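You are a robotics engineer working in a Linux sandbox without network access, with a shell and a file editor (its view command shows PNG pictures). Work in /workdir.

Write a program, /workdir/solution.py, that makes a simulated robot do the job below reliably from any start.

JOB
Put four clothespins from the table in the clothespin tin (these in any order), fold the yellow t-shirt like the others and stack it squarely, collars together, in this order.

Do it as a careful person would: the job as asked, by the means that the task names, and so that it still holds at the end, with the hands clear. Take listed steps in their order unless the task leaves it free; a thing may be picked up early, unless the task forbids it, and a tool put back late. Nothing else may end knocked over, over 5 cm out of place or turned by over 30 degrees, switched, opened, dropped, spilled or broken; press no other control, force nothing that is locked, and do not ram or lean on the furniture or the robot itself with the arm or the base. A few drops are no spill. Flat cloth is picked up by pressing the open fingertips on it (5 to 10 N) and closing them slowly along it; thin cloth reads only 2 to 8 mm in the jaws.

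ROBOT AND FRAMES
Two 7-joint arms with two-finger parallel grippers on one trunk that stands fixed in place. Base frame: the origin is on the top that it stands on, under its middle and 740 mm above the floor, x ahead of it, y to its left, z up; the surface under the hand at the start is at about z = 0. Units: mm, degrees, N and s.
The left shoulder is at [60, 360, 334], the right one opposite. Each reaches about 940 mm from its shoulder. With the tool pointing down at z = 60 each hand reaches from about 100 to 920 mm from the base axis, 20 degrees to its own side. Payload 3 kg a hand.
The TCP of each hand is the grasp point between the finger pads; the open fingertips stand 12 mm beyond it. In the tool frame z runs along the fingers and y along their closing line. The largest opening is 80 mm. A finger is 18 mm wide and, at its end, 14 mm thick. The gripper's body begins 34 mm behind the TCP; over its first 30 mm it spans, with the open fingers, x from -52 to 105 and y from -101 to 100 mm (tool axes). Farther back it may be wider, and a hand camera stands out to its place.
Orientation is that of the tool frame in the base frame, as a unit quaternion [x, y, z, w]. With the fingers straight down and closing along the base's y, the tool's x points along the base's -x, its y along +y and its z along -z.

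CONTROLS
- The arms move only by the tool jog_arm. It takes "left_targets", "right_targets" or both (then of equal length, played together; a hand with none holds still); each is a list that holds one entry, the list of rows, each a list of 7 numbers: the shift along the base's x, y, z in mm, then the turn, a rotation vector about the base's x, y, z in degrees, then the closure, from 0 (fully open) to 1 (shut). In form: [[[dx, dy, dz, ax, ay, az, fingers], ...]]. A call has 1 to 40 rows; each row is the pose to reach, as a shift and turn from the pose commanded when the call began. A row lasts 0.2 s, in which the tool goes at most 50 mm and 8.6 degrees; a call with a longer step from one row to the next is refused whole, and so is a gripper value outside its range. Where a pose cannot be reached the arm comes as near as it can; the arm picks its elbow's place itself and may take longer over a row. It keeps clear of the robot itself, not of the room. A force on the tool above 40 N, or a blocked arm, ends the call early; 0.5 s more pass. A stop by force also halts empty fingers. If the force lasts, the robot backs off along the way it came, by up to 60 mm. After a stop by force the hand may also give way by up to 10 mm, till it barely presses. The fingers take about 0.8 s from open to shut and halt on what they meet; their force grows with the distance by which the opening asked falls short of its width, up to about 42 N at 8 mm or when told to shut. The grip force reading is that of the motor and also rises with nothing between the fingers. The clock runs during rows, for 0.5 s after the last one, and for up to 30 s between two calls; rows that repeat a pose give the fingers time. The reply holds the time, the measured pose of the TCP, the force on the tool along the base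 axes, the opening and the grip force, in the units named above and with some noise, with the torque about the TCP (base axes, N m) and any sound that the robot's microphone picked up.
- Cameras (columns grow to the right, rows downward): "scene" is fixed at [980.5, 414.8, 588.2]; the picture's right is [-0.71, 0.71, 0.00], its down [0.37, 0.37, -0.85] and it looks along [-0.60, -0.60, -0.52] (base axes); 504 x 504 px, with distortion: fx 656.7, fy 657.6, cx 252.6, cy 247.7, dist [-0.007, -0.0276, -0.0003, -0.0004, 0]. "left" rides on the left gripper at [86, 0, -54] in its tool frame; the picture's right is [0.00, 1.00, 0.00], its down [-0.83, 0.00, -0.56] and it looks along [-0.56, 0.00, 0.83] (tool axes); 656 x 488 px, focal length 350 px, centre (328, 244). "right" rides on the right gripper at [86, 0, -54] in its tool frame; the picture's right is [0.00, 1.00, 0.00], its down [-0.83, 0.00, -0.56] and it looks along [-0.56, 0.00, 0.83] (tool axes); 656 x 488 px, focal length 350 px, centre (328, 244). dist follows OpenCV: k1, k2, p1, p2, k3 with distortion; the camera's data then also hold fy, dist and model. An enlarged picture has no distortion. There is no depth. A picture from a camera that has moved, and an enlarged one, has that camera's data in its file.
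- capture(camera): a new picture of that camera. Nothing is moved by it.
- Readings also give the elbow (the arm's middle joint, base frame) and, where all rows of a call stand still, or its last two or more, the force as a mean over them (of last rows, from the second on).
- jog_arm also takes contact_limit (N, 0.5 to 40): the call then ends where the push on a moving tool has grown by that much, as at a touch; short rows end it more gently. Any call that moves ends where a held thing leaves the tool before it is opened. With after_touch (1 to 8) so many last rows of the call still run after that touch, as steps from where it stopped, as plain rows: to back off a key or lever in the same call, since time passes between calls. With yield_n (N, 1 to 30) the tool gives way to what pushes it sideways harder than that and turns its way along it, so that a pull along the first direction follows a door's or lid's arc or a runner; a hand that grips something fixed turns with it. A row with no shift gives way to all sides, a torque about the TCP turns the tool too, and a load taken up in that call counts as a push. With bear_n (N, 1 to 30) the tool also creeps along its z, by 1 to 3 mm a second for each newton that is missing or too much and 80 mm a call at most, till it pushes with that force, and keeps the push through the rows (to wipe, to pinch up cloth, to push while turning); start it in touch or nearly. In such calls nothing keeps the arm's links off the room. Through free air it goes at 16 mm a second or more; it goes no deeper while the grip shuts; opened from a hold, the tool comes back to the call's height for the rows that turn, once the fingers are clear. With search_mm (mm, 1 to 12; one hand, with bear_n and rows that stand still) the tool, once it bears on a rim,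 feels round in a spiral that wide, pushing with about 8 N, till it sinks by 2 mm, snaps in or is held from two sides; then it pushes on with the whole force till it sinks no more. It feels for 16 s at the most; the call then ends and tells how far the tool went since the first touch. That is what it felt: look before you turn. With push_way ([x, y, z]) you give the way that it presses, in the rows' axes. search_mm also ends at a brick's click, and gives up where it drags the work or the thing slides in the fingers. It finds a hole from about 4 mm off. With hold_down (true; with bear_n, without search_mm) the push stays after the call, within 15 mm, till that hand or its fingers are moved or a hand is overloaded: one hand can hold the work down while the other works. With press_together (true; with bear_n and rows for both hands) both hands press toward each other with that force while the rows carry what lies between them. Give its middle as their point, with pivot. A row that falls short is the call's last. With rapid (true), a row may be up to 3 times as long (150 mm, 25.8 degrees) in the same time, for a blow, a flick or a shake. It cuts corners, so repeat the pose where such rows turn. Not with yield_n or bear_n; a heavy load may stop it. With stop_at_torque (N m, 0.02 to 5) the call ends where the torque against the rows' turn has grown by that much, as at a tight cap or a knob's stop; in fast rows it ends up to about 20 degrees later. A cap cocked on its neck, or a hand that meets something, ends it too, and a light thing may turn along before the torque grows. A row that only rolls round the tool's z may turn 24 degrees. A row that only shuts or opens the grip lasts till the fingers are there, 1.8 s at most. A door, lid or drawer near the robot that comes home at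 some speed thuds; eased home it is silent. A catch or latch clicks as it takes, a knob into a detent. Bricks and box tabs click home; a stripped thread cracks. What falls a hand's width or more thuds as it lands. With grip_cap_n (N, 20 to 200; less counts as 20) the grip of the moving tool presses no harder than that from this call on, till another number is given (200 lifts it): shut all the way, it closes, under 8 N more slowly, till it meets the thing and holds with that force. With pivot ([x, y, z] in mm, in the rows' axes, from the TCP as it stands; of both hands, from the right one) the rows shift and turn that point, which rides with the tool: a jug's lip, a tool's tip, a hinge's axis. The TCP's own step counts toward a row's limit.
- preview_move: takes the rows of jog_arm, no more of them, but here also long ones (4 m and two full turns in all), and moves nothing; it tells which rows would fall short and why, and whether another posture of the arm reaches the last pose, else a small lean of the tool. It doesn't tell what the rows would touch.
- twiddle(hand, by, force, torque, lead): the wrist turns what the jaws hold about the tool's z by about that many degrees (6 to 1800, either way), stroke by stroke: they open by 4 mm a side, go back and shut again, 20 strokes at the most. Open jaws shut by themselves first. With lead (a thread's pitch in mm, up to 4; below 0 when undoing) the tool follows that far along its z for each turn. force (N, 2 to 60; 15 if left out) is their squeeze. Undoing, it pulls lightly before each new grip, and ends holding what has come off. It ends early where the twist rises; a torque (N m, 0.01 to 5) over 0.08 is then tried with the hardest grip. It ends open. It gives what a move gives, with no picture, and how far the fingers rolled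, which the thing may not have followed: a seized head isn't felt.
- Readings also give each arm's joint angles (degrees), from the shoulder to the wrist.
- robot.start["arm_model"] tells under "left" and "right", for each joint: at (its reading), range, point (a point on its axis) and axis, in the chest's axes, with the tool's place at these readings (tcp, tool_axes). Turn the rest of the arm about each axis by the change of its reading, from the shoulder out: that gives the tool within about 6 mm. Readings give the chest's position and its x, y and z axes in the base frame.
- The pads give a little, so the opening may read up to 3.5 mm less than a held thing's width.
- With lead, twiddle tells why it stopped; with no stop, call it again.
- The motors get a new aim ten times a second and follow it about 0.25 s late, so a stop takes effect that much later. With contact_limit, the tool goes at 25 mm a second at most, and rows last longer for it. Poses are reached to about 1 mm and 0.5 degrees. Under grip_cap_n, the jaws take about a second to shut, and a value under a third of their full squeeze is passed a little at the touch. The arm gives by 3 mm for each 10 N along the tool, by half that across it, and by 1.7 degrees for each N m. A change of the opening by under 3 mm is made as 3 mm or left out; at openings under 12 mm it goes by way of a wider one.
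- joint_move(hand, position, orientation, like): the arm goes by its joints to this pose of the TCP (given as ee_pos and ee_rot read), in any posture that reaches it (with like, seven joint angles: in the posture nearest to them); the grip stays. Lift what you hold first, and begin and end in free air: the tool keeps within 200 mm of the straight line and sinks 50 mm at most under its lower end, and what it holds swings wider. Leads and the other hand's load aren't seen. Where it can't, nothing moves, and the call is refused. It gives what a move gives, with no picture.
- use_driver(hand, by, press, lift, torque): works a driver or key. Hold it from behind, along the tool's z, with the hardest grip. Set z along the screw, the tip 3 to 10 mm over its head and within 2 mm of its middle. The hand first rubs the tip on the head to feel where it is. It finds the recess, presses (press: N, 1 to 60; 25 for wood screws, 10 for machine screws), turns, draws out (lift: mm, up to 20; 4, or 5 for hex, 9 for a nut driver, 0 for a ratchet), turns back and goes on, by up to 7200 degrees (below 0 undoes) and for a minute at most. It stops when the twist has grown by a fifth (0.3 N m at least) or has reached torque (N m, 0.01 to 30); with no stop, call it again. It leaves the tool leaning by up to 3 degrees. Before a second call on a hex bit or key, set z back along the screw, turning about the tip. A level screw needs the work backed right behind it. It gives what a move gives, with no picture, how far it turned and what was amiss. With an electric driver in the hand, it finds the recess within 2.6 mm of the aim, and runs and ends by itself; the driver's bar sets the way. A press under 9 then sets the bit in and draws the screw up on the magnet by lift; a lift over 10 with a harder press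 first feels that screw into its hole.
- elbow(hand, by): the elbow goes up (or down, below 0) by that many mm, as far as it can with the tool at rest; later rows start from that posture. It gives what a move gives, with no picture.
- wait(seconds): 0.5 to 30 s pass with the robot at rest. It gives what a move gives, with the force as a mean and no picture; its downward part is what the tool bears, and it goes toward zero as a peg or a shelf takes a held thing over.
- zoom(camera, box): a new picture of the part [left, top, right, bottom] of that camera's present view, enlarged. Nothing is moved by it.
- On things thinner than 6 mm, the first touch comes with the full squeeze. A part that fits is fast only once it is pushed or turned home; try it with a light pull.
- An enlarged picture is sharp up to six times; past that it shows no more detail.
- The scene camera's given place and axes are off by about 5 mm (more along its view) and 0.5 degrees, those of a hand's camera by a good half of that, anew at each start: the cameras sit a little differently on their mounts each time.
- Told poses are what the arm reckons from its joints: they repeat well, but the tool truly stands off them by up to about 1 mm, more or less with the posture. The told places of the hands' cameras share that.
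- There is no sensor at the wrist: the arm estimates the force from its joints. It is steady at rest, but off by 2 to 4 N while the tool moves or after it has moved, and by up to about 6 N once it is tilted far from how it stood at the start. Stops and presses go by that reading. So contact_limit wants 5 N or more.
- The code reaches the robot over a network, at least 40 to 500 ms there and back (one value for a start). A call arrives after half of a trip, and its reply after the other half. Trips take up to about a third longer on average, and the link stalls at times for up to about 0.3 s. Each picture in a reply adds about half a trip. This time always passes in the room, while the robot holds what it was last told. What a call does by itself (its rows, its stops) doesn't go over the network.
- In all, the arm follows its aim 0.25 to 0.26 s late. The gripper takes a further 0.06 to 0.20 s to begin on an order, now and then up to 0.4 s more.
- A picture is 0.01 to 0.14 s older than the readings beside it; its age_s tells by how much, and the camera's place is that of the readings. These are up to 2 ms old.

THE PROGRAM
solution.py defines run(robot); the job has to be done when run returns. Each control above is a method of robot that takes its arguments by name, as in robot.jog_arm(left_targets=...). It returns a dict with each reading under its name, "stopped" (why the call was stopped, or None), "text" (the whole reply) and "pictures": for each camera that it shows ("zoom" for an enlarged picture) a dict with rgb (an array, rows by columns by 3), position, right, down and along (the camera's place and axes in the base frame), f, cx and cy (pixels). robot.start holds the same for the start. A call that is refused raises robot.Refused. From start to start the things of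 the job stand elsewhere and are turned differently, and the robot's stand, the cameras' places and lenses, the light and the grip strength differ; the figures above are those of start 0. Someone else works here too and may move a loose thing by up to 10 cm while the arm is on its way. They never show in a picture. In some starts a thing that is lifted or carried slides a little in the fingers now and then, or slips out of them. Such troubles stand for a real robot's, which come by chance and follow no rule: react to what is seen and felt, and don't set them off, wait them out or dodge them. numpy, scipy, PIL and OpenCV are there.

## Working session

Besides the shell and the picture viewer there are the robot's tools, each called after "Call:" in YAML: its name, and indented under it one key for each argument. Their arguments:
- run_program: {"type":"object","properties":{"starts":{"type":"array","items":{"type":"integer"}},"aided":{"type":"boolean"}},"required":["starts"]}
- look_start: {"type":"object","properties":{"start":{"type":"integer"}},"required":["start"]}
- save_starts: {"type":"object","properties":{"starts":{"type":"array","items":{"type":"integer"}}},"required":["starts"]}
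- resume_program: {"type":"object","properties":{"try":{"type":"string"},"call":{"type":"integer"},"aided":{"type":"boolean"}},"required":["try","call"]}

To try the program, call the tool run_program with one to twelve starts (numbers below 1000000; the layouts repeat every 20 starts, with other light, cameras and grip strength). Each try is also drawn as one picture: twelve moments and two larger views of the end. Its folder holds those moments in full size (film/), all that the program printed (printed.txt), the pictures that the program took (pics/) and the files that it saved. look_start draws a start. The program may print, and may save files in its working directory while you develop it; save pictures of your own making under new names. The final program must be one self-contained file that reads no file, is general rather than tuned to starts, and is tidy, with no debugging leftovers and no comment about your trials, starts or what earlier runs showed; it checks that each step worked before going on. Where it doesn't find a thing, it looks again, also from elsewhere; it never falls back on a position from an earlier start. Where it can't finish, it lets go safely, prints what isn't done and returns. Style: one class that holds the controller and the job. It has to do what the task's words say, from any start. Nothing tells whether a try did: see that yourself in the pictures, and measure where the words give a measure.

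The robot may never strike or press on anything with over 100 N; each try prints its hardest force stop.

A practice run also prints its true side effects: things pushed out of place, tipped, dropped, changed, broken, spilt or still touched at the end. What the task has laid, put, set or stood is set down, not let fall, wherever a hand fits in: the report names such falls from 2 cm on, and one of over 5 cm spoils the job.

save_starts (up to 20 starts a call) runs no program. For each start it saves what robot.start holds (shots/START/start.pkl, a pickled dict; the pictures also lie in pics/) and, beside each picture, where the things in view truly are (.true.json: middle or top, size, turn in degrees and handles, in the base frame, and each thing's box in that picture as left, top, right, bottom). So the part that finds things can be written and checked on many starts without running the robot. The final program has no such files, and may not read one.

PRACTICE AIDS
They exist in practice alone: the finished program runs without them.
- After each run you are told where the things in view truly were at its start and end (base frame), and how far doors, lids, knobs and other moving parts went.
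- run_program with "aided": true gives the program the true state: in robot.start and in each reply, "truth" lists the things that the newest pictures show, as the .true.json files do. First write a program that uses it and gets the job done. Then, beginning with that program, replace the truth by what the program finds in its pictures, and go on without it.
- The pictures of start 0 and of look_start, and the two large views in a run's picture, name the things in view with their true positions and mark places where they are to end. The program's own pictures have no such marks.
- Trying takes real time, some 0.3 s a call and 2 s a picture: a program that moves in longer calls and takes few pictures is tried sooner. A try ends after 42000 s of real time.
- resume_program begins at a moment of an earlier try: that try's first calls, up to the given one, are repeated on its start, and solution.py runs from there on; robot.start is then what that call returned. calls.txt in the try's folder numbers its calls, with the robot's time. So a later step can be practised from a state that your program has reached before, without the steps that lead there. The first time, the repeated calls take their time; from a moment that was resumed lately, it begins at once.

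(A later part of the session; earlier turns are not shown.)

```bash
cd /workdir; cat dev/job.py | sed -n 1,420p
```

```text
"""Put the clothespins in their tin, then fold the yellow t-shirt and stack it on the pile.

Lengths are in mm and angles in degrees, in the base frame.  A hand's yaw is the heading from
its camera to its fingers; the fingers close across that heading.
"""
import cv2
import numpy as np
from scipy.interpolate import CubicHermiteSpline
from scipy.spatial.transform import Rotation

SIDE = {'left': 1, 'right': -1}
OTHER = {'left': 'right', 'right': 'left'}
SHOULDER = np.array([60.0, 360.0, 333.0])
CAMERA = np.array([86.0, 0.0, -54.0])
FINGER_ROW = 330                        # below this row a hand camera shows the fingers
TIP = 12                                # height of the TCP when the fingertips touch the table
TABLE = (130, 724, -404, 780)           # the part of the table top to work on: x and y limits
PIN = (106, 16)
TIN = (150, 85)
TIN_HEIGHT = 50
TIN_PARK = np.array([365.0, -347.0])    # where the tin waits while the shirt needs the table
PILE = (229, 189)
PILE_HEIGHT = 42
STRIP = (432, 174)                      # the shirt with its sides folded in; it widens on the pile
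PATIENCE = 1200                         # seconds after which the folding is not begun anew
REST_JOINTS = (0, -17, 0, 143, 0, 52, -60)
# Half of the flat shirt's outline, as (way from the hem, way from the middle line).
SHIRT = np.array([(0, 159), (250, 157), (233, 192), (313, 244), (387, 138), (427, 54), (410, 0)])


class Housework:
    """The controller of both arms and the job they do."""

    def __init__(self, robot):
        self.robot = robot
        self.now = robot.start
        self.aim = {hand: dict(self.present(hand), opening=80.0) for hand in SIDE}
        self.symmetry = {hand: self.finger_symmetry(robot.start['pictures'][hand]) for hand in SIDE}
        self.errors = RuntimeError, robot.Refused
        self.tin = self.tin_home = None     # these are frames: a middle and a heading
        self.pile = self.pile_home = None
        self.pile_under_shirt = None        # the pile's frame as seen from the shirt that hides it

    # ------------------------------------------------------------------ geometry

    @staticmethod
    def way(heading):
        """The unit vector in the table's plane with this heading."""
        return np.array([np.cos(np.radians(heading)), np.sin(np.radians(heading))])

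    @staticmethod
    def heading(vector):
        return np.degrees(np.arctan2(vector[1], vector[0]))

    @staticmethod
    def nearest(angle, to, period=180):
        """The angle, give or take whole periods, that lies nearest to another."""
        return to + (angle - to + period / 2) % period - period / 2

    @staticmethod
    def upright(yaw, pitch=0):
        """Fingers down; a positive pitch swings them toward the camera's side."""
        return Rotation.from_euler('ZY', [yaw, pitch + 180], degrees=True)

    def orientation(self, hand, at, yaw, pitch):
        """The tool's orientation; with no pitch given it leans as little as its reach needs."""
        if pitch is not None:
            return self.upright(yaw, pitch)
        out = np.array(at[:2]) - SHOULDER[:2] * (1, SIDE[hand])
        leans = np.radians(sorted(range(-50, 70), key=abs))
        wrist_out = np.linalg.norm(out) - 207 * np.sin(leans) - 88 * np.cos(leans)
        wrist_up = at[2] + 207 * np.cos(leans) - 88 * np.sin(leans) - SHOULDER[2]
        span = np.hypot(wrist_out, wrist_up)
        lean = leans[np.argmax((wrist_out > 170) & (span > 225) & (span < 675))]
        axis = np.array([out[1], -out[0], 0]) / np.linalg.norm(out)
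        return Rotation.from_rotvec(axis * lean) * self.upright(yaw)

    # ------------------------------------------------------------------ moving

    def place(self, hand):
        return np.array(self.now[hand + '_ee_pos'], float)

    def turn(self, hand):
        return Rotation.from_quat(self.now[hand + '_ee_rot'])

    def width(self, hand):
        return self.now[hand + '_grip_width']

    def present(self, hand):
        """The aim that keeps a hand where it is."""
        facing = self.heading(self.turn(hand).apply([0, 1, 0])) - 90
        return dict(at=self.place(hand), yaw=self.nearest(facing, -60 * SIDE[hand], 360), pitch=None)

    def jog(self, rows, **options):
        """Play rows for one hand or both; tells whether the call ran to its end."""
        targets = {hand + '_targets': [np.asarray(r, float).tolist()] for hand, r in rows.items()}
        self.now = self.robot.jog_arm(**targets, **options)
        return not self.now['stopped']

    def plan(self, legs, step):
        """The poses and openings, row by row, that lead each hand through the legs."""
        hands = [hand for hand in SIDE if any(hand in leg for leg in legs)]
        track = {hand: [(self.place(hand), self.turn(hand), self.aim[hand]['opening'])]
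                 for hand in hands}
        for leg in filter(None, legs):
            spans, count = {}, 1
            for hand in hands:
                aim = self.aim[hand]
                at, turn, opening = track[hand][-1]
                swing = np.radians([0, 0, leg.get(hand, {}).get('yaw', aim['yaw']) - aim['yaw']])
                aim.update(leg.get(hand, {}))
                shift = tilt = np.zeros(3)
                if {'at', 'yaw', 'pitch'} & set(leg.get(hand, ())):
                    goal = self.orientation(hand, aim['at'], aim['yaw'], aim['pitch'])
                    shift = aim['at'] - at
                    tilt = (goal * (Rotation.from_rotvec(swing) * turn).inv()).as_rotvec()
                spans[hand] = shift, swing, tilt, aim['opening'] - opening
                spin = np.degrees(np.linalg.norm(swing + tilt))
                count = max(count, int(max(np.linalg.norm(shift) / step, spin / 8.1)) + 1)
            for hand, (shift, swing, tilt, widen) in spans.items():
                at, turn, opening = track[hand][-1]
                track[hand] += [(at + shift * t,
                                 Rotation.from_rotvec(tilt * t) * Rotation.from_rotvec(swing * t) * turn,
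                                 opening + widen * t) for t in np.arange(1, count + 1) / count]
        return track

    def move(self, *legs, step=46, **options):
        """Go through legs, each {hand: changes to its aim}; tells whether no touch ended it.

        Only a move with a contact limit may be stopped.  Any other stop, and falling short
        of the goal, is an error.
        """
        track = self.plan(legs, step)
        while len(next(iter(track.values()))) > 1:
            rows = {hand: np.array([[*(at - start), *(turn * facing.inv()).as_rotvec(degrees=True),
                                     np.clip(1 - opening / 80, 0, 1)] for at, turn, opening in rest[:40]])
                    for hand, ((start, facing, _), *rest) in track.items()}
            count = min(np.cumprod(np.linalg.norm(r[:, 3:6], axis=1) < 170).sum() for r in rows.values())
            track = {hand: poses[count:] for hand, poses in track.items()}
            ended = self.jog({hand: r[:count] for hand, r in rows.items()}, **options)
            if not ended or any(np.linalg.norm(self.place(hand) - poses[0][0]) > 20
                                for hand, poses in track.items()):
                for hand in track:
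                    self.aim[hand].update(self.present(hand), pitch=self.aim[hand]['pitch'])
                if not ended and 'contact_limit' in options:
                    return False
                raise RuntimeError('a move fell short: %s' % self.now['stopped'])
        return True

    def above(self, hand, height, **changes):
        """An aim straight over the hand's present one."""
        return dict(at=(*self.aim[hand]['at'][:2], height), **changes)

    def ahead(self, hand, least, height):
        """An aim at least this far ahead and this high: near its shoulder an arm is too bent to rise."""
        return dict(at=np.maximum(self.place(hand), (least, -np.inf, height)))

    def camera_at(self, at, pitch=30):
        """An aim that puts the hand's camera at a place; at pitch 30 it looks straight down."""
        return dict(at=at - self.upright(0, pitch).apply(CAMERA), yaw=0, pitch=pitch)

    @staticmethod
    def aside(hand, yaw=60):
        """An aim out of the other hand's way and out of its view."""
        return dict(at=(480, 380 * SIDE[hand], 270), yaw=-yaw * SIDE[hand], pitch=None)

    def withdraw(self, *hands):
        """Take hands out to their own sides, and set right an elbow that has swung over."""
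        hands = [hand for hand in hands if np.linalg.norm(self.place(hand) - self.aside(hand)['at']) > 5]
        if hands:
            self.move({hand: self.ahead(hand, 330, 150) for hand in hands if self.place(hand)[0] < 330},
                      {hand: self.aside(hand) for hand in hands})
        for hand in hands:
            if abs(self.now[hand + '_joint angles'][2]) > 25:
                self.now = self.robot.joint_move(hand=hand, position=self.now[hand + '_ee_pos'],
                                                 orientation=self.now[hand + '_ee_rot'],
                                                 like=list(REST_JOINTS))

    def let_go(self):
        """Set down whatever the hands hold and take them clear."""
        for hand in SIDE:
            self.aim[hand].update(self.present(hand))
        holding = [hand for hand in SIDE if self.aim[hand]['opening'] == 0 and self.width(hand) > 0.5]
        if holding:
            far, _, high = np.max([self.place(hand) for hand in holding], 0)
            if high > 150:
                self.move({hand: dict(at=self.place(hand) + (min(0, 540 - far), 0, 0)) for hand in holding})
                self.move({hand: self.above(hand, min(90, self.place(hand)[2])) for hand in holding})
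            self.move({hand: self.above(hand, TIP + 10) for hand in holding}, contact_limit=12)
            self.move({hand: self.above(hand, self.place(hand)[2] + 4) for hand in holding},
                      {hand: dict(opening=24) for hand in holding})
        self.move({hand: self.ahead(hand, 260, 130) for hand in SIDE})
        self.withdraw(*SIDE)

    # ------------------------------------------------------------------ seeing

    @staticmethod
    def finger_symmetry(picture):
        """How well the fingers match their mirror image, when that is shifted by -40 to 40 pixels."""
        grey = np.log(cv2.GaussianBlur(picture['rgb'], (0, 0), 1.2).mean(2) + 10)
        edges = np.clip(cv2.Sobel(grey, -1, 1, 0)[345:430], -0.5, 0.5)
        return np.array([-(edges * np.roll(edges[:, ::-1], shift, 1)).sum() for shift in range(-40, 41)])

    def look(self, hand):
        """A new picture, with the camera's place set right by where the fingers' middle shows."""
        picture = dict(self.robot.capture(camera=hand)['pictures'][hand])
        self.symmetry[hand] += self.finger_symmetry(picture)
        offset = (self.symmetry[hand].argmax() - 41) / 2 * 105 / picture['f']
        picture['position'] = picture['position'] - picture['right'] * offset
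        return picture

    @staticmethod
    def from_above(picture, height, area=TABLE, cell=2):
        """The picture on a level plane: log colours, which cells it shows, and their places."""
        grid = np.stack(np.meshgrid(np.arange(area[0], area[1], cell),
                                    np.arange(area[2], area[3], cell), indexing='ij'), -1)
        rays = np.dstack([grid, np.full(grid.shape[:2], height)]) - picture['position']
        depth = np.maximum(rays @ picture['along'], 1)
        column = (picture['cx'] + picture['f'] * (rays @ picture['right']) / depth).astype('f4')
        row = (picture['cy'] + picture['f'] * (rays @ picture['down']) / depth).astype('f4')
        seen = (column > 1) & (column < picture['rgb'].shape[1] - 2) & (row > 1) & (row < FINGER_ROW)
        rgb = cv2.remap(cv2.GaussianBlur(picture['rgb'], (0, 0), 0.7), column, row, cv2.INTER_LINEAR)
        seen &= (grid[..., 0] < TABLE[1] + 12 + height) & (grid[..., 1] > TABLE[2] - 8)
        return np.log(rgb.astype('f4') + 6), seen, grid.astype(float)

    @staticmethod
    def tints(colours, seen):
        """How much redder and how much less blue than the table's wood each cell is."""
        red, warm = colours[..., 0] - colours[..., 1], colours[..., 1] - colours[..., 2]
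        wood = seen & (red > 0.08) & (red < 0.55) & (warm - red < 0.25)
        if not wood.any():
            return red - 0.25, warm - 0.3
        return red - np.median(red[wood]), warm - np.median(warm[wood])

    def yellow(self, colours, seen):
        """Which cells are yellow; where the light is glaring, a pale yellow counts."""
        red, warm = self.tints(colours, seen)
        green = np.exp(colours[..., 1])
        return ((warm - red > np.where(green > 250, 0.1, 0.22)) & ((warm > 0.12) | (green > 215))
                & (red > -0.45) & (green > 24) & seen)

    def find_boxes(self, field, grid, size, rim, headings):
        """Rate each cell as the middle of a rectangle that is set inside its rim and clear outside."""
        cell = grid[1, 0, 0] - grid[0, 0, 0]
        reach = int((np.hypot(*size) / 2 + rim + 6) / cell)
        offsets = np.dstack(np.mgrid[-reach:reach + 1, -reach:reach + 1]) * cell
        scores = []
        for heading in headings:
            outside = np.maximum(abs(offsets @ self.way(heading)) - size[0] / 2,
                                 abs(offsets @ self.way(heading + 90)) - size[1] / 2)
            inner, outer = (np.clip((rim / 2 - abs(outside - middle)) / cell + 0.5, 0, 1)
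                            for middle in (-rim / 2, rim / 2 + 1))
            kernel = (inner / inner.sum() - outer / outer.sum()).astype('f4')
            scores.append(cv2.filter2D(field.astype('f4'), -1, kernel,
                                       borderType=cv2.BORDER_CONSTANT))
        return np.max(scores, 0), np.asarray(headings)[np.argmax(scores, 0)]

    def find_box(self, field, grid, size, rim, least):
        """The middle and heading of the best such rectangle, or None if it rates too low."""
        headings = np.arange(0, 180, 4.0)
        for _ in range(2):
            score, heading = self.find_boxes(field, grid, size, rim, headings)
            best = np.unravel_index(score.argmax(), score.shape)
            headings = heading[best] + np.arange(-3, 4.0)
        return (grid[best], heading[best]) if score[best] > least else None

    def within(self, grid, box, size, margin):
        """Which places lie in a rectangle, given by its middle and heading, or near it."""
        offsets = grid - box[0]
        return ((abs(offsets @ self.way(box[1])) < size[0] / 2 + margin)
                & (abs(offsets @ self.way(box[1] + 90)) < size[1] / 2 + margin))

    @staticmethod
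    def around(middle, reach):
        return middle[0] - reach, middle[0] + reach, middle[1] - reach, middle[1] + reach

    def find_tin(self, picture, near=None):
        """The tin stands where both its foot and its rim would show red in the picture.

        Near its known place the large red parts are joined, since a held pin may hide its middle.
        """
        area, cell = (self.around(near[0], 130), 1) if near else ((200, 730, -420, 200), 2)
        red = []
        for height in (2, TIN_HEIGHT):
            colours, seen, grid = self.from_above(picture, height, area, cell)
            mask = np.uint8((self.tints(colours, seen)[0] > 0.25) & seen)
            outlines = list(cv2.findContours(mask, cv2.RETR_EXTERNAL, cv2.CHAIN_APPROX_SIMPLE)[0])
            large = [outline for outline in outlines if cv2.contourArea(outline) > 900]
            if near and large:
                outlines.append(np.vstack(large))
            for outline in outlines:
                cv2.fillConvexPoly(mask, cv2.convexHull(outline), 1)
            red.append(np.where(seen, mask, np.nan))
        tin = self.find_box(np.nan_to_num(np.fmin(*red), nan=0.5), grid, TIN, 6, 0.42)
        return tin and (tin[0], self.nearest(tin[1], self.tin[1] if self.tin else 90))

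    def find_pins(self, picture, near=None):
        """The middle and heading of each clothespin outside the tin, or of those near a given one.

        From close by the hand's shadow may lie on a pin, where only its tint tells it from the wood.
        """
        area, cell = (self.around(near[0], 90), 1) if near else (TABLE, 2)
        headings = near[1] + np.arange(-10, 11, 2.0) if near else np.arange(-45, 135, 4.0)
        colours, seen, grid = self.from_above(picture, PIN[1] * 0.7, area, cell)
        levels = np.uint8(colours * 45)
        levels[~seen] = np.median(levels[seen], 0)
        wood = (cv2.medianBlur(levels, 80 // cell + 1) + 0.5) / 45
        lift = colours - wood
        light = lift[..., 1] + lift[..., 2]
        headroom = np.clip(0.6 * (np.log(261) - wood[..., 1:]).sum(2), 0.12, 0.5)
        pale = np.minimum(light, 3 * (light - 2 * lift[..., 0])) / headroom
        if near:
            pale = np.maximum(pale, (lift[..., 1] - lift[..., 0] - 0.04) / 0.08)
        score, heading = self.find_boxes(np.clip(pale, 0, 1) * seen, grid, PIN, 8, headings)
        score[self.within(grid, self.tin, TIN, 5)] = 0
        score[cv2.erode(np.uint8(seen), np.ones((30 // cell,) * 2)) == 0] = 0
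        heap = np.uint8(self.largest_patch(self.yellow(colours, seen)))
        heap = cv2.erode(heap, np.ones((40 // cell,) * 2))
        score[cv2.dilate(heap, np.ones((60 // cell,) * 2)) > 0] = 0
        pins = []
        while score.max() > (0.4 if near else 0.5):
            best = np.unravel_index(score.argmax(), score.shape)
            pins.append((grid[best], heading[best]))
            score[self.within(grid, pins[-1], (160, 0), 14)] = 0
        return [pin for pin in pins if not near or self.within(pin[0], near, (70, 28), 0)]

    @staticmethod
    def largest_patch(mask):
        """The largest connected part of a mask, with its holes filled."""
        mask = cv2.morphologyEx(np.uint8(mask), cv2.MORPH_CLOSE, np.ones((5, 5)))
        mask = cv2.morphologyEx(mask, cv2.MORPH_OPEN, np.ones((3, 3)))
        outlines = cv2.findContours(mask, cv2.RETR_EXTERNAL, cv2.CHAIN_APPROX_NONE)[0]
        mask[:] = 0
        if outlines:
            cv2.drawContours(mask, [max(outlines, key=cv2.contourArea)], 0, 1, cv2.FILLED)
        return mask > 0

    def find_shirt(self, picture, height=5):
        """The places that the yellow shirt covers, and whether its red print shows."""
        colours, seen, grid = self.from_above(picture, height, (130, 800, -420, 780))
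        red, warm = self.tints(colours, seen)
        ink = (red - warm > 0.22) & (red > 0.05) & seen & ~self.within(grid, self.tin, TIN, 45)
        mask = self.largest_patch(self.yellow(colours, seen) | ink)
        if mask.sum() < 1500:
            raise RuntimeError('the yellow shirt is not in view')
        return grid[mask], (mask & ink).sum() > 110

    def local(self, places, frame):
        """Places as (along, across) in a frame that is given by its origin and heading."""
        return (places - frame[0]) @ np.array([self.way(frame[1]), self.way(frame[1] + 90)]).T

    def world(self, frame, along, across):
        return frame[0] + along * self.way(frame[1]) + across * self.way(frame[1] + 90)

    def rectangle(self, places, toward):
        """The tightest rectangle round places, headed within 45 degrees of a heading; its size."""
        middle, _, angle = cv2.minAreaRect(np.float32(places))
        frame = np.array(middle), self.nearest(angle, toward, 90)
        return frame, np.ptp(self.local(places, frame), axis=0)

    def find_blue(self, picture):
        """The places where the pile's blue shirt shows."""
        colours, seen, grid = self.from_above(picture, PILE_HEIGHT - 8, (200, 800, -200, 780))
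        return grid[self.largest_patch((colours[..., 2] - colours[..., 0] > 0.15) & seen)]

    def find_pile(self, picture):
        """The blue shirt's middle and the heading of its collar, where its outline is notched."""
        blue = self.find_blue(picture)
        if len(blue) * 4 < 0.7 * PILE[0] * PILE[1]:
            return None
        frame, size = self.rectangle(blue, 0)
        frame = frame[0], frame[1] + 90 * (size[1] > size[0])
        along = self.local(blue, frame)[:, 0]
        collar_ahead = (along > along.max() - 16).sum() < (along < along.min() + 16).sum()
        return frame[0], self.nearest(frame[1] + 180 * (not collar_ahead), 180, 360)

    def find_hem(self, cloth):
        """Match the hem, the sides and the start of the sleeves to the cloth's outline.

        Gives the hem's middle with the heading to the collar, and a rating that is near 1
        where all of them show.
        """
        cell, reach = 5, 78
        corner = cloth.mean(0) - cell * 70
        mask = np.zeros((140, 140), 'u1')
        mask[tuple(np.clip(np.rint((cloth - corner) / cell).astype(int), 0, 139).T)] = 1
        depth = sum(cv2.distanceTransform(side, cv2.DIST_L2, 3) for side in (mask, 1 - mask))
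        on_rim = np.exp(-(depth * cell / 14) ** 2)
        offsets = np.dstack(np.mgrid[-reach:reach + 1, -reach:reach + 1]) * cell

        def mean(field, weights):
            return cv2.filter2D(np.float32(field), -1, np.float32(weights / weights.sum()),
                                borderType=cv2.BORDER_CONSTANT)

        def rate(heading):
            along, across = np.moveaxis(self.local(offsets, (0, heading)), -1, 0)
            out = np.maximum(-along, abs(across) - SHIRT[1, 1])
            sleeves = (abs(out - 35) < 25) & (abs(along - 290) < 58)
            score = (mean(on_rim, (abs(out) < 3) * np.clip(1 - along / 240, 0, 1))
                     + mean(mask, (out < -15) & (along < 240)) - 1
                     - np.sqrt(abs(mean(mask, (abs(out - 42) < 28) & (along < 190))))
                     + sum(np.minimum(mean(mask, sleeves & (across * side > 0)), 0.12)
                           for side in (1, -1)))
            return score.max(), heading, corner + cell * np.array(divmod(score.argmax(), 140))

        rough = max(map(rate, range(0, 360, 6)))[1]
        score, heading, middle = max(map(rate, rough + np.arange(-3, 4)))
        return (middle, self.nearest(heading, 0, 360)), score

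    @staticmethod
    def edge(flat, at):
        """How far places reach in their first coordinate, near a value of their second."""
        return flat[abs(flat[:, 1] - at) < 6, 0].max(initial=-999)

    def flaws(self, cloth, frame):
        """By how much the spread shirt's length, sides and shoulders miss the flat outline."""
        flat = self.local(cloth, frame)
        top = [self.edge(flat, across) - np.interp(abs(across), *SHIRT[:2:-1].T[::-1])
               for across in range(-120, 121, 10)]
        sides = [self.edge(flat[:, ::-1] * (side, 1), along) - SHIRT[1, 1]
```

```bash
cd /workdir; sed -n 420,760p dev/job.py
```

```text
        sides = [self.edge(flat[:, ::-1] * (side, 1), along) - SHIRT[1, 1]
                 for along in range(30, 171, 20) for side in (1, -1)]
        return -np.median(top), np.abs(sides).max(), np.abs(top - np.median(top)).max()

    def middle_line(self, cloth, frame):
        """The frame that leads from the middle of the spread shirt's hem to that of its collar."""
        flat = self.local(cloth, frame)
        across = np.arange(-120, 121, 4)
        top = np.array([self.edge(flat, at) for at in across])

        def misfit(shift):
            rest = top - np.interp(abs(across - shift), *SHIRT[:2:-1].T[::-1])
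            return np.abs(rest - np.polyval(np.polyfit(across, rest, 1), across)).mean()

        hem = self.world(frame, 0, flat[abs(flat[:, 0] - 40) < 20, 1].mean())
        collar = self.world(frame, SHIRT[-1, 0], min(range(-36, 37, 2), key=misfit))
        return hem, self.heading(collar - hem)

    # ------------------------------------------------------------------ clothespins

    def survey_pins(self):
        """Look down with the right hand, from elsewhere if need be; finds the tin and the pins."""
        for view in ((510, -150, 500), (450, -220, 570), (520, -20, 570)):
            self.move({'right': self.camera_at(view, 24), 'left': self.aside('left')})
            picture = self.look('right')
            tin = self.find_tin(picture)
            if tin:
                self.tin = tin
                return self.find_pins(picture)
        raise RuntimeError('the tin is not in view')

    def best_grip(self, pin, pins):
        """How much room the other pins leave the fingers at a pin, and how far from its middle."""
        along = np.linspace(-0.5, 0.5, 15)[:, None] * PIN[0]
        others = [other[0] + along * self.way(other[1]) for other in pins if other is not pin]

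        def room(shift):
            return min([np.linalg.norm(other - self.world(pin, shift, across), axis=1).min()
                        for other in others for across in (21, -21)] + [28])

        return max((room(shift) - abs(shift) / 8, shift) for shift in range(-28, 29, 7))

    def lower(self, hand, height):
        """Go down gently to a height; tells whether nothing was in the way."""
        for _ in range(2):
            self.move({hand: self.above(hand, height)}, contact_limit=12)
            if self.place(hand)[2] < height + 4:
                return True
            self.move({hand: self.above(hand, self.place(hand)[2] + 4)})
        return False

    def take_pin(self, pin, shift):
        """Pick up a pin after a close look at it; tells whether it is in the fingers.

        A finger that comes down on another pin draws that one aside.
        """
        self.move({'right': dict(at=(*pin[0], 105), yaw=pin[1], pitch=0, opening=28)})
        found = self.find_pins(self.look('right'), pin)
        if not found:
            return False
        spot = self.world(found[0], shift, 0)
        self.move({'right': dict(at=(*spot, 70), yaw=found[0][1])})
        if not self.within(spot, self.tin, TIN, 60):
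            self.move({'right': self.above('right', 34)})
        if self.lower('right', TIP + 6):
            self.move({'right': dict(opening=0)}, grip_cap_n=200)
            if 10 < self.width('right') < 21:
                return True
        elif self.place('right')[2] < TIP + 2 * PIN[1]:
            self.move({'right': self.above('right', self.place('right')[2] - 5)},
                      {'right': dict(opening=64)})
        self.move({'right': dict(opening=max(28, self.aim['right']['opening']))},
                  {'right': self.above('right', 90)})
        return False

    def hover_at_tin(self, along, across, **changes):
        """Bring the right hand over the tin, this far from its middle, checking where it is."""
        def over(along, height):
            return {'right': dict(at=(*self.world(self.tin, along, across), height),
                                  yaw=self.tin[1], pitch=0, **changes)}

        for _ in range(3):
            self.move({'right': self.above('right', max(self.place('right')[2], 90))}, over(-8, 125))
            tin = self.find_tin(self.look('right'), self.tin)
            if tin and np.linalg.norm(tin[0] - self.tin[0]) < 20:
                self.tin = tin
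                self.move(over(along, 76))
                return
            self.survey_pins()
        raise RuntimeError('the tin is not where it was seen')

    def put_pin(self, shift, count):
        """Set the held pin down in the tin, beside or on those that are there already."""
        self.hover_at_tin(shift, 9 if count % 2 else -9)
        if self.width('right') < 10:
            raise RuntimeError('a clothespin slipped out')
        self.lower('right', (35, 35, 40, 49)[min(count, 3)])
        if self.place('right')[2] > 64:
            raise RuntimeError('a clothespin did not go into the tin')
        self.move({'right': dict(opening=22)}, {'right': self.above('right', 100)})

    def fill_tin(self):
        """Put the pins in the tin, until a look from above shows none outside it."""
        pins, missed, placed = [], [], 0
        for _ in range(24):
            try:
                pins = pins or self.survey_pins()
                if not pins and placed < 4:
                    self.move({'right': self.camera_at((560, -60, 540), 24)})
                    pins = self.find_pins(self.look('right'))
                misses = [sum(np.linalg.norm(pin[0] - at) < 15 for at in missed) for pin in pins]
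                if min(misses, default=3) > 2:
                    break
                rooms, shifts = np.transpose([self.best_grip(pin, pins) for pin in pins])
                by_tin = self.within(np.array([pin[0] for pin in pins]), self.tin, TIN, 40)
                best = np.argmax(rooms - 50 * by_tin - 100 * np.array(misses))
                pin, shift = pins.pop(best), shifts[best]
                if by_tin[best] and not self.tin_home:
                    self.slide_tin(TIN_PARK, 0)
                    pins = []
                elif self.take_pin(pin, shift):
                    self.put_pin(shift, placed)
                    placed += 1
                else:
                    missed.append(pin[0])
                    pins = []
            except self.errors as trouble:
                print('Clothespins:', trouble)
                self.let_go()
                pins = []
        if placed < 4 and pins:
            raise RuntimeError('a clothespin could not be picked up')
        if placed < 4:
            print('Only %d clothespins were seen to go into the tin, and no other is in view.' % placed)

    def slide_tin(self, middle, heading):
        """Slide the tin by its long wall to a place and heading, and check that it is there."""
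        wall = 2 - TIN[1] / 2

        def carry(at, yaw, inland=0):
            at = np.array([at[0], max(at[1], TABLE[2] + inland)])
            return {'right': dict(at=(*self.world((at, yaw), 0, wall), 50), yaw=yaw)}

        for _ in range(4):
            self.hover_at_tin(0, wall, opening=24)
            self.tin_home = self.tin_home or self.tin
            if self.lower('right', 50):
                self.move({'right': dict(opening=0)})
                self.move(carry(*self.tin, 105), carry(middle, heading, 105), carry(middle, heading),
                          {'right': dict(opening=22)}, step=30)
                self.tin = middle, heading
            self.move({'right': self.above('right', 110)},
                      {'right': self.camera_at((max(middle[0], 400) + 30, middle[1] + 30, 360), 24)})
            tin = self.find_tin(self.look('right'))
            if tin:
                self.tin = tin
            else:
                self.survey_pins()
            if np.linalg.norm(self.tin[0] - middle) < 15 and abs(self.tin[1] - heading) < 10:
                return
        raise RuntimeError('the tin could not be moved')

    # ------------------------------------------------------------------ the pile

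    def look_at_pile(self):
        """Find the pile anew: by its blue shirt, or by the yellow one once that lies on it."""
        near = self.pile[0] if self.pile else np.array([530, 520])
        self.withdraw('right')
        for shift, height in (((0, 0), 480), ((-30, -90), 570), ((-30, 90), 570)):
            over = np.clip(near - (20, 0), (450, 70), (565, 600)) + shift
            self.move({'left': self.camera_at((*over, height), 16)})
            picture = self.look('left')
            if self.pile_under_shirt:
                offset, turn = self.pile_under_shirt
                top = self.rectangle(self.find_shirt(picture, PILE_HEIGHT + 15)[0], self.pile[1])[0]
                pile = self.world(top, *offset), top[1] + turn
            else:
                pile = self.find_pile(picture)
            if pile:
                self.pile = pile
                return
        raise RuntimeError('the pile is not in view')

    def push_pile(self, middle, heading):
        """Push the bottom shirt's side with open fingers, steering it toward a place and heading.

        A push from the right begins with the right hand, and then ends where that hand's reach does.
        """
        start, facing = self.pile
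        turn = 90 * np.sign(self.local(middle, self.pile)[1])
        length = np.linalg.norm(middle - start)
        curve = CubicHermiteSpline([0, 1], [start, middle],
                                   [length * self.way(end + turn) for end in (facing, heading)])
        hand = 'right' if start[1] < min(middle[1], 190) else 'left'
        shares = [share for share in np.linspace(0, 1, int(length / 20) + 2)
                  if hand == 'left' or curve(share)[1] < 250]

        def behind(share, gap=0, height=19):
            push = self.heading(curve(share, 1))
            at = curve(share) - (PILE[1] / 2 + 12 + gap) * self.way(push)
            return {hand: dict(at=(*at, height), yaw=self.nearest(push + 180, 0, 360),
                               pitch=30, opening=80)}

        self.withdraw(OTHER[hand])
        self.move(behind(0, 40, 190), behind(0, 40, 80), behind(0, 40, 50))
        if not self.move(behind(0, 40), behind(0, 15), contact_limit=15):
            raise RuntimeError('something lies in the way beside the pile')
        for _ in range(8):
            free = self.move(*map(behind, shares), contact_limit=15)
            ways = [behind(share)[hand]['at'] - self.place(hand) for share in shares]
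            shares = shares[np.linalg.norm(ways, axis=1).argmin():]
            self.move(behind(shares[0], 25))
            if free:
                break
        self.move(behind(shares[0], 25, 190))
        self.pile = curve(shares[0]), self.nearest(self.heading(curve(shares[0], 1)) - turn, 180, 360)
        self.look_at_pile()

    def move_pile(self, middle, heading):
        """Push the pile sideways until it is seen to stand near enough to a place and heading."""
        self.look_at_pile()
        self.pile_home = self.pile_home or self.pile
        for _ in range(6):
            along, across = self.local(self.pile[0], (middle, heading))
            if abs(along) < 24 and abs(across) < 18 and abs(self.pile[1] - heading) < 12:
                return
            if abs(across) > max(18, abs(along) * (1 if abs(across) > 150 else 2)):
                self.push_pile(middle, heading)
            else:
                run_up = self.world(self.pile, 0, np.copysign(170, self.pile[0][1] - 300))
                self.push_pile(run_up, self.pile[1])
        raise RuntimeError('the pile could not be moved')

    # ------------------------------------------------------------------ handling cloth

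    def look_down(self, view, pitch):
        """Clear the hands away and take a picture from a place over the table."""
        self.withdraw(*SIDE)
        self.move({'left': self.camera_at(view, pitch)})
        return self.look('left')

    def overview(self, height=5, view=(480, 70, 590)):
        return self.find_shirt(self.look_down(view, 24), height)

    def tip(self, cloth, heading, inset=20):
        """A spot just inside the cloth's farthest point along a heading."""
        reach = cloth @ self.way(heading)
        ends = cloth[reach > reach.max() - 3]
        end = ends[np.linalg.norm(ends - ends.mean(0), axis=1).argmin()]
        inward = self.heading(cloth[np.linalg.norm(cloth - end, axis=1) < 45].mean(0) - end)
        return end + inset * self.way(inward)

    def check_hold(self, *hands):
        if min(map(self.width, hands)) < 0.8:
            raise RuntimeError('the cloth is not in the fingers')

    def pinch(self, spots, height=0, opening=36, toward=None):
        """Pinch up cloth at {hand: (place, yaw, pitch)}; tells whether every hand holds some.

        With a direction given, the finger on that side stands still and the other one gathers;
        else they gather in turns.  A bent arm presses stiffly, so it is set in touch beforehand.
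        """
        def over(height, apart=0, least=0):
            return {hand: dict(at=(max(at[0], least), at[1] + apart * SIDE[hand], height), yaw=yaw,
                               pitch=pitch, opening=opening) for hand, (at, yaw, pitch) in spots.items()}

        def row(hand, count, gap):
            shift = (self.way(spots[hand][1] + 90) * 2.5 * (count % 2) if toward is None
                     else toward * (opening - max(gap, 5)) / 2 + 0.2 * (count % 2))
            return *shift, 0, 0, 0, 0, 1 - gap / 80

        if any(self.within(at, self.tin, TIN, 50) for at, _, _ in spots.values()):
            raise RuntimeError('that part of the shirt lies too near the tin')
        legs = [over(height + TIP + above) for above in (73, 46, 27, 8)]
        if len(spots) == 2 and min(self.place(hand)[2] for hand in SIDE) > 200:
            legs.insert(0, over(200, max(0, 280 + spots['right'][0][1] - spots['left'][0][1]), 440))
        self.move(*legs)
        bent = [hand for hand in spots if self.now[hand + '_joint angles'][3] > 138
                and self.now[hand + '_wrist_force'][2] < 3]
        if bent and not height:
            self.move({hand: self.above(hand, TIP + 3) for hand in bent})
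        gaps = [opening] * (5 if height else 2) + [*np.linspace(opening, 12, 5), 0]
        if not self.jog({hand: [row(hand, *each) for each in enumerate(gaps)] for hand in spots}, bear_n=8):
            self.jog({hand: [(0, 0, -1.5, 0, 0, 0, 1)] * 2 for hand in spots})
        for hand, (_, _, pitch) in spots.items():
            self.aim[hand].update(at=self.place(hand), opening=0, pitch=pitch or None)
        if all(1.75 < self.width(hand) < 15 for hand in spots):
            return True
        self.release(*spots)
        return False

    def release(self, *hands, stroke=np.zeros(2)):
        """Open the fingers and lift them off the cloth, first stroking down what they gathered."""
        self.move({hand: dict(opening=34) for hand in hands},
                  *({hand: dict(at=np.add(self.aim[hand]['at'], shift)) for hand in hands}
                    for shift in ((*stroke, 8), (0, 0, 85))))

    def pinch_pair(self, left, right, **how):
        """Pinch a spot with each hand, the fingers closing across the line between them.

        A hand leans to reach far, to keep its camera off the tin, or to let the other arm over it.
        """
        heading = self.nearest(self.heading(left - right), 90, 360)
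        spots = {}
        for hand, at, other in (('left', left, right), ('right', right, left)):
            reach = np.linalg.norm(at - SHOULDER[:2] * (1, SIDE[hand]))
            if reach > 815:
                raise RuntimeError('that part of the shirt is out of reach')
            pitch = np.interp(reach, (765, 800), (0, 12))
            if self.within(at, self.tin, TIN, 120):
                pitch = 14
            elif other[0] - at[0] > 150:
                pitch = -12
            spots[hand] = at, heading - 90 - 90 * SIDE[hand], pitch
        return self.pinch(spots, **how)

    def take(self, one, other, slant=None):
        """Pinch two spots, the left hand the one that lies farther along a slant.

        With no slant given, where one spot lies behind the other the arm from across takes it.
        """
        slant = slant or (-0.3 * np.sign(one[1] + other[1]), 1)
        left, right = (one, other) if (one - other) @ slant > 0 else (other, one)
        if not self.pinch_pair(left, right):
            raise RuntimeError('the fingers missed the cloth')

    def held_line(self):
        """The middle between the hands, their distance, and the heading from right to left."""
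        left, right = self.place('left')[:2], self.place('right')[:2]
        return ((left + right) / 2, np.linalg.norm(left - right),
                self.nearest(self.heading(left - right), 90, 360))

    def pair(self, span, x, y, height, heading=90):
        """An aim for both hands with their cameras outward."""
        return {hand: dict(at=(*((x, y) + side * span / 2 * self.way(heading)), height),
                           yaw=heading - 90 - 90 * side, pitch=None) for hand, side in SIDE.items()}

    def hang(self, height, longest):
        """Lift what both hands hold until it hangs across the robot's front, and pull it taut."""
        middle, span, heading = self.held_line()
        poses = np.linspace((*middle, 60, heading), (450, 0, height, 90), 4)[1:]
```

```bash
cd /workdir; sed -n 760,1079p dev/job.py
```

```text
        poses = np.linspace((*middle, 60, heading), (450, 0, height, 90), 4)[1:]
        self.move({hand: self.above(hand, 60) for hand in SIDE},
                  *(self.pair(span, *pose) for pose in poses))
        if longest > span + 10:
            taut = not self.move(self.pair(longest, 450, 0, height), contact_limit=5)
            span = self.held_line()[1] - 15 if taut else longest
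        self.check_hold(*SIDE)
        return span

    def lay(self, span, *path):
        """Take what both hands hold through poses (x, y, height, heading) and let it go."""
        self.move(*(self.pair(span, *pose) for pose in path))
        self.release(*SIDE)

    # ------------------------------------------------------------------ spreading the shirt

    def lay_strip(self, hand):
        """Hang the shirt from one hand and lay it out across the table, the other hand looking."""
        side, other = SIDE[hand], OTHER[hand]
        self.move({hand: self.above(hand, 200, pitch=None), other: self.aside(other, 90)},
                  {hand: dict(at=(560, -side * 235, 530), yaw=-side * 90),
                   other: dict(at=(470, -side * 520, 270))},
                  {hand: dict(at=(560, side * 20, 275))},
                  {hand: dict(at=(560, side * 280, 26)),
                   other: dict(at=(560, -side * 220, 400), yaw=side * 90, pitch=0)})
        self.check_hold(hand)
        return self.find_shirt(self.look(other))[0]

    def hold_longest(self, cloth, by_middle):
        """Take the lowest point in turns, until the hands hold the shirt's far-apart ends."""
        hand, other = 'left', 'right'
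        if len(cloth) * 4 < 45e3:
            self.move({hand: dict(at=(*cloth.mean(0), 170), yaw=0, pitch=0, opening=50)},
                      {hand: self.above(hand, 75)}, {hand: dict(opening=0)})
        if not 0.5 < self.width(hand) < 35 or self.aim[hand]['opening']:
            self.move({hand: self.above(hand, max(self.place(hand)[2], 170), opening=40)})
            middle = cloth[np.linalg.norm(cloth - cloth.mean(0), axis=1).argmin()]
            self.pinch({hand: (middle if by_middle else self.tip(cloth, 90), -90, 0)})
        for turn in range(4):
            self.check_hold(hand)
            cloth = self.lay_strip(hand)
            for inset in (20, 32):
                outward = 90 * SIDE[other]
                if self.pinch({other: (self.tip(cloth, outward, inset), -outward, 0)}):
                    break
            else:
                break
            if turn and self.held_line()[1] > 450 - 20 * turn:
                return
            self.release(hand)
            hand, other = other, hand
        raise RuntimeError('the ends of the shirt were not found')

    def open_up(self, cloth, by_middle):
        """Lay the shirt out by its longest diagonal, then by one end and a third corner."""
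        self.hold_longest(cloth, by_middle)
        span = self.hang(330, self.held_line()[1] + 30)
        self.lay(span, (230, 0, 360), (310, 0, 280), (620, 0, 70), (680, 0, 22))
        cloth = self.overview()[0]
        third = self.tip(cloth, 180)
        end = max(self.tip(cloth, 70), self.tip(cloth, -70), key=lambda end: abs(end[1] - third[1]))
        self.take(third, end)
        span = self.hang(370, min(490, self.held_line()[1] + 50))
        self.lay(span, (250, 0, 400), (310, 0, 320), (610, 0, 70), (670, 0, 22))

    def lay_by_hem(self, cloth, frame, face_up):
        """Take the hem's corners and draw the shirt onto the table, face down and hem near.

        Where that would leave it face up, it is set down sideways and the hands change corners.
        """
        hem = cloth[self.local(cloth, frame)[:, 0] < 130]
        self.take(*(self.tip(hem, frame[1] + 135 * side, 22) for side in (1, -1)))
        _, span, heading = self.held_line()
        span = self.hang(430, 330 if span < 275 else 0)
        if (self.way(frame[1]) @ self.way(heading - 90) > 0) == face_up:
            self.lay(span, (470, -20, 430, 135), (480, -110, 380, 170), (480, -120, 200, 170),
                     (480, 50, 22, 170))
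            cloth = self.overview()[0]
            reach = cloth @ self.way(80)
            hem = cloth[reach > reach.max() - 90]
            self.take(*(self.tip(hem, heading, 22) for heading in (35, 125)), slant=(1, 0))
            span = self.hang(430, 330 if self.held_line()[1] < 275 else 0)
        self.lay(span, (770, 0, 460), (765, 0, 350), (410, 0, 70), (295, 0, 22))

    def lay_by_shoulders(self, frame, short):
        """Take the shoulders and lay the shirt down again, so that its hem can fall open."""
        self.take(*(self.world(frame, SHIRT[4, 0] - short - 16, 128 * side) for side in (1, -1)))
        span = self.hang(400, 0)
        self.lay(span, (215, 0, 400), (275, 0, 320), (580, 0, 70), (640, 0, 22))

    def spread(self):
        """Work on the shirt until it lies flat and face down; gives its places and its frame."""
        tries = mishaps = 0
        while self.now['clock'] < PATIENCE + 300:
            try:
                cloth, face_up = self.overview()
                frame, rating = self.find_hem(cloth)
                short, sides, top = self.flaws(cloth, frame)
                in_place = abs(frame[0] - (275, 0)).max() < 45 and abs(frame[1]) < 15
                squared = in_place and rating > 0.98 and not face_up and top < 16
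                if squared and short < 22 + 8 * tries and sides < 14 + 3 * tries:
                    return cloth, self.middle_line(cloth, frame)
                tries = tries + 1 if rating > 0.58 and tries < 4 else 0
                if not tries:
                    self.open_up(cloth, by_middle=mishaps % 2)
                elif squared:
                    self.lay_by_shoulders(frame, short)
                else:
                    self.lay_by_hem(cloth, frame, face_up)
            except self.errors as trouble:
                print('Spreading the shirt:', trouble)
                mishaps += 1
                self.let_go()
        raise RuntimeError('the shirt could not be spread out')

    # ------------------------------------------------------------------ folding and stacking

    def fold_over(self, creases, inward, height, rise, stroke):
        """Take what each hand holds along an arc to its mirror place over a crease, and let it go."""
        def arc(hand, angle):
            start = self.place(hand)
            radius = (creases[hand] - start[:2]) @ inward
            return start + (*(inward * radius * (1 - np.cos(angle))),
                            (height - start[2]) * angle / np.pi + rise * radius * np.sin(angle))

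        self.move(*({hand: dict(at=arc(hand, angle)) for hand in SIDE}
                    for angle in np.linspace(0, np.pi, 9)[1:]), step=36)
        self.check_hold(*SIDE)
        self.release(*SIDE, stroke=stroke * inward)

    def fold_side(self, cloth, frame, hand, crease):
        """Fold the sleeve and hem corner on a hand's side over a line this far from the middle."""
        side = SIDE[hand]
        flat = self.local(cloth, frame) * (1, side)
        inward = self.way(frame[1] - 90 * side)
        for inset in (8, 16, 24):
            grips = {hand: self.tip(flat[abs(flat[:, 0] - 310) < 60], 90, inset + 8),
                     OTHER[hand]: (22, self.edge(flat[:, ::-1], 22) - inset)}
            if self.pinch({each: (self.world(frame, along, side * across), frame[1], 0)
                           for each, (along, across) in grips.items()}, opening=30, toward=inward):
                creases = {hand: self.world(frame, 0, side * (crease + 4)),
                           OTHER[hand]: self.world(frame, 0, side * (crease - 4))}
                return self.fold_over(creases, inward, height=26, rise=0.7, stroke=35)
        raise RuntimeError('the fingers missed the side of the shirt')

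    def fold_sides(self):
        """Spread the shirt on the cleared table and fold both sides in, to the width of the others."""
        if self.pile_home:
            self.clear_pile()
        cloth, frame = self.spread()
        self.fold_side(cloth, frame, 'left', STRIP[1] / 2)
        cloth = self.overview(8)[0]
        flat = self.local(cloth, frame)[:, ::-1]
        reach = np.array([self.edge(flat, along) for along in range(30, 371, 20)])
        if abs(reach - STRIP[1] / 2).max() > 25:
            return False
        self.fold_side(cloth, frame, 'right', STRIP[1] - np.median(reach))
        return True

    def take_end(self, cloth, heading, depth, height):
        """Gather the corners of the end from which the cloth runs along a heading, this deep."""
        frame = np.zeros(2), heading
        flat = self.local(cloth, frame)
        middle = np.median(flat[flat[:, 0] < flat[:, 0].min() + 100, 1])
        ends = [-self.edge(flat * (-1, 1), middle + 66 * side) for side in (1, -1)]
        for depth in (depth, depth + 6, depth + 14):
            spots = [self.world(frame, end + depth / 2 - 4, middle + 73 * side)
                     for end, side in zip(ends, (1, -1))]
            if self.pinch_pair(*sorted(spots, key=lambda spot: -spot[1]), height=height,
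                               opening=depth + 8, toward=self.way(heading)):
                return depth
        raise RuntimeError('the fingers missed the end of the shirt')

    def fold_down(self):
        """Roll the collar over onto the hem, so low that the sleeves cannot swing out."""
        cloth, face_up = self.overview(8)
        frame, size = self.rectangle(cloth, 0)
        if face_up or (abs(size - STRIP) > (35, 28)).any() or len(cloth) * 4 < 0.86 * size.prod():
            return False
        along = self.local(cloth, frame)[:, 0]
        hem, collar = (cloth[abs(along - end * (size[0] / 2 - 55)) < 35].mean(0) for end in (-1, 1))
        frame = frame[0], self.heading(collar - hem)
        depth = self.take_end(cloth, frame[1] + 180, 40, 5)
        crease = self.world(frame, size[0] / 2 - PILE[0] - 9 - depth / 2, 0)
        self.fold_over(dict.fromkeys(SIDE, crease), -self.way(frame[1]), height=34, rise=0.36,
                       stroke=depth + 6)
        return True

    def neat(self, cloth, face_up):
        """Whether the shirt lies front up with the size of the others and nothing sticking out."""
        frame, size = self.rectangle(cloth, 180)
        flat = self.local(cloth, frame)[:, ::-1]
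        sides = np.array([[self.edge(flat * (side, 1), along) for along in range(-90, 71, 8)]
                          for side in (1, -1)])
        return (face_up and abs(size - PILE).max() < 23 and len(cloth) * 4 > 0.84 * size.prod()
                and (sides.max(1) - np.median(sides, 1)).max() < 12)

    def draw_on(self, cloth, frame, height):
        """Take the shirt by its fold, where it lies this high, and lay its frame over the pile's.

        It goes nearly hanging, since a shirt that slides over the pile drags the top one along.
        """
        path = (215, 100), (160, 135), (95, 135), (50, 100), (12, 55), (-9, 28)
        lag = self.local(frame[0], self.pile)[0]
        self.take_end(cloth, frame[1], 26, height + 10)
        grips = {hand: self.local(self.place(hand)[:2], frame) for hand in SIDE}
        self.move({hand: self.above(hand, height + 55) for hand in SIDE},
                  *({hand: dict(at=(*self.world(self.pile, along + ahead, across), PILE_HEIGHT + above),
                                yaw=self.aim[hand]['yaw'] + self.pile[1] - frame[1], pitch=None)
                     for hand, (along, across) in grips.items()}
                    for ahead, above in path if ahead < lag), step=22)
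        self.check_hold(*SIDE)
        self.release(*SIDE)

    def slide_on_pile(self):
        """Push the pile behind the folded shirt and draw that up onto it.

        A shirt whose halves lie askew is wider than the pile; it passes only when time runs short.
        """
        widest = PILE[1] + np.interp(self.now['clock'], (PATIENCE / 2, PATIENCE), (1, 14))
        for pile_in_line in (False, True):
            cloth, face_up = self.overview(15, (380, 70, 540))
            frame, size = self.rectangle(cloth, 180)
            behind = self.world(frame, -(size[0] + PILE[0]) / 2 - 50, 0)
            if not self.neat(cloth, face_up) or size[1] > widest + 4 * pile_in_line or behind[0] > 680:
                return False
            if not pile_in_line:
                self.move_pile(behind, frame[1])
        self.draw_on(cloth, frame, 0)
        return True

    def stacked(self):
        """Whether the shirt lies neatly on the pile and along its edges, in one of two views.

        Where it has dragged the pile along, the pile's far end shows, and it is drawn farther on.
        """
        for first in (True, False):
            picture = (self.look_down((min(self.pile[0][0] - 40, 575), 70, 480), 16) if first
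                       else self.look_down((480, 70, 590), 24))
            cloth, face_up = self.find_shirt(picture, PILE_HEIGHT + 15)
            blue = self.find_blue(picture)
            far_end = self.local(blue, self.pile)[:, 0].min(initial=-PILE[0] / 2)
            self.pile = self.world(self.pile, far_end + PILE[0] / 2, 0), self.pile[1]
            top = self.rectangle(cloth, self.pile[1])[0]
            self.pile_under_shirt = self.local(self.pile[0], top), self.pile[1] - top[1]
            flat = self.local(cloth, self.pile)
            near, far = flat.max(0) - np.divide(PILE, 2), flat.min(0) + np.divide(PILE, 2)
            if first and far[0] > 17:
                middle = self.world(top, self.local(cloth, top)[:, 0].min() + PILE[0] / 2 - 7, 0)
                self.draw_on(cloth, (middle, top[1]), PILE_HEIGHT)
            elif self.neat(cloth, face_up) and np.abs([near, far]).max() < 22 and len(blue) * 4 < 6000:
                return True
        return False

    def clear_pile(self):
        """Draw the shirt off the pile if it lies on it, and push the pile back to its place."""
        self.pile_under_shirt = None
        for _ in range(3):
            cloth = self.overview(PILE_HEIGHT)[0]
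            if self.within(cloth, self.pile, PILE, 0).sum() < 200:
                return self.move_pile(*self.pile_home)
            spot = self.tip(cloth, 0, 35)
            if self.pinch({'left': (spot, -90, 0)}, height=PILE_HEIGHT + 10):
                self.move({'left': dict(at=(*spot, 330), pitch=None)}, {'left': dict(at=(330, 0, 330))},
                          {'left': dict(at=(330, 0, 30))})
                self.release('left')
        raise RuntimeError('the shirt could not be taken off the pile')

    def stack_shirt(self):
        """Fold the shirt and stack it.

        Each step looks at the shirt and tells whether it lay as it should; if not, the work begins
        anew.  A step that only met with a mishap is tried again, but not for ever.
        """
        if np.linalg.norm(self.tin[0] - TIN_PARK) > 20:
            self.slide_tin(TIN_PARK, 0)
        steps = self.fold_sides, self.fold_down, self.slide_on_pile, self.stacked
        done = mishaps = 0
        while done < len(steps):
            try:
                done = done + 1 if steps[done]() else 0
                if not done and self.now['clock'] > PATIENCE:
                    raise RuntimeError('it does not lie neatly')
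                if not done:
                    print('The shirt does not lie as it should; folding it anew.')
            except self.errors as trouble:
                if self.now['clock'] > PATIENCE:
                    raise
                print('Folding the shirt:', trouble)
                mishaps += 1
                done = done if mishaps % 3 else 0
                self.let_go()

    # ------------------------------------------------------------------ the job

    def attempt(self, undone, step, *arguments):
        """Do a step; where it fails, let go and say what is not done."""
        try:
            step(*arguments)
            return True
        except self.errors as trouble:
            print('Not done: %s (%s).' % (undone, trouble))
        try:
            self.let_go()
        except self.errors as trouble:
            print('The hands could not be taken clear (%s).' % trouble)
        return False

    def run(self):
        if self.attempt('the clothespins, and the shirt after them', self.fill_tin):
            self.attempt('folding and stacking the shirt', self.stack_shirt)
            if self.pile_home:
                self.attempt('putting the pile back', self.move_pile, *self.pile_home)
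            if self.tin_home:
                self.attempt('putting the tin back', self.slide_tin, *self.tin_home)
            self.attempt('taking the hands clear', self.withdraw, *SIDE)


def run(robot):
    Housework(robot).run()
```

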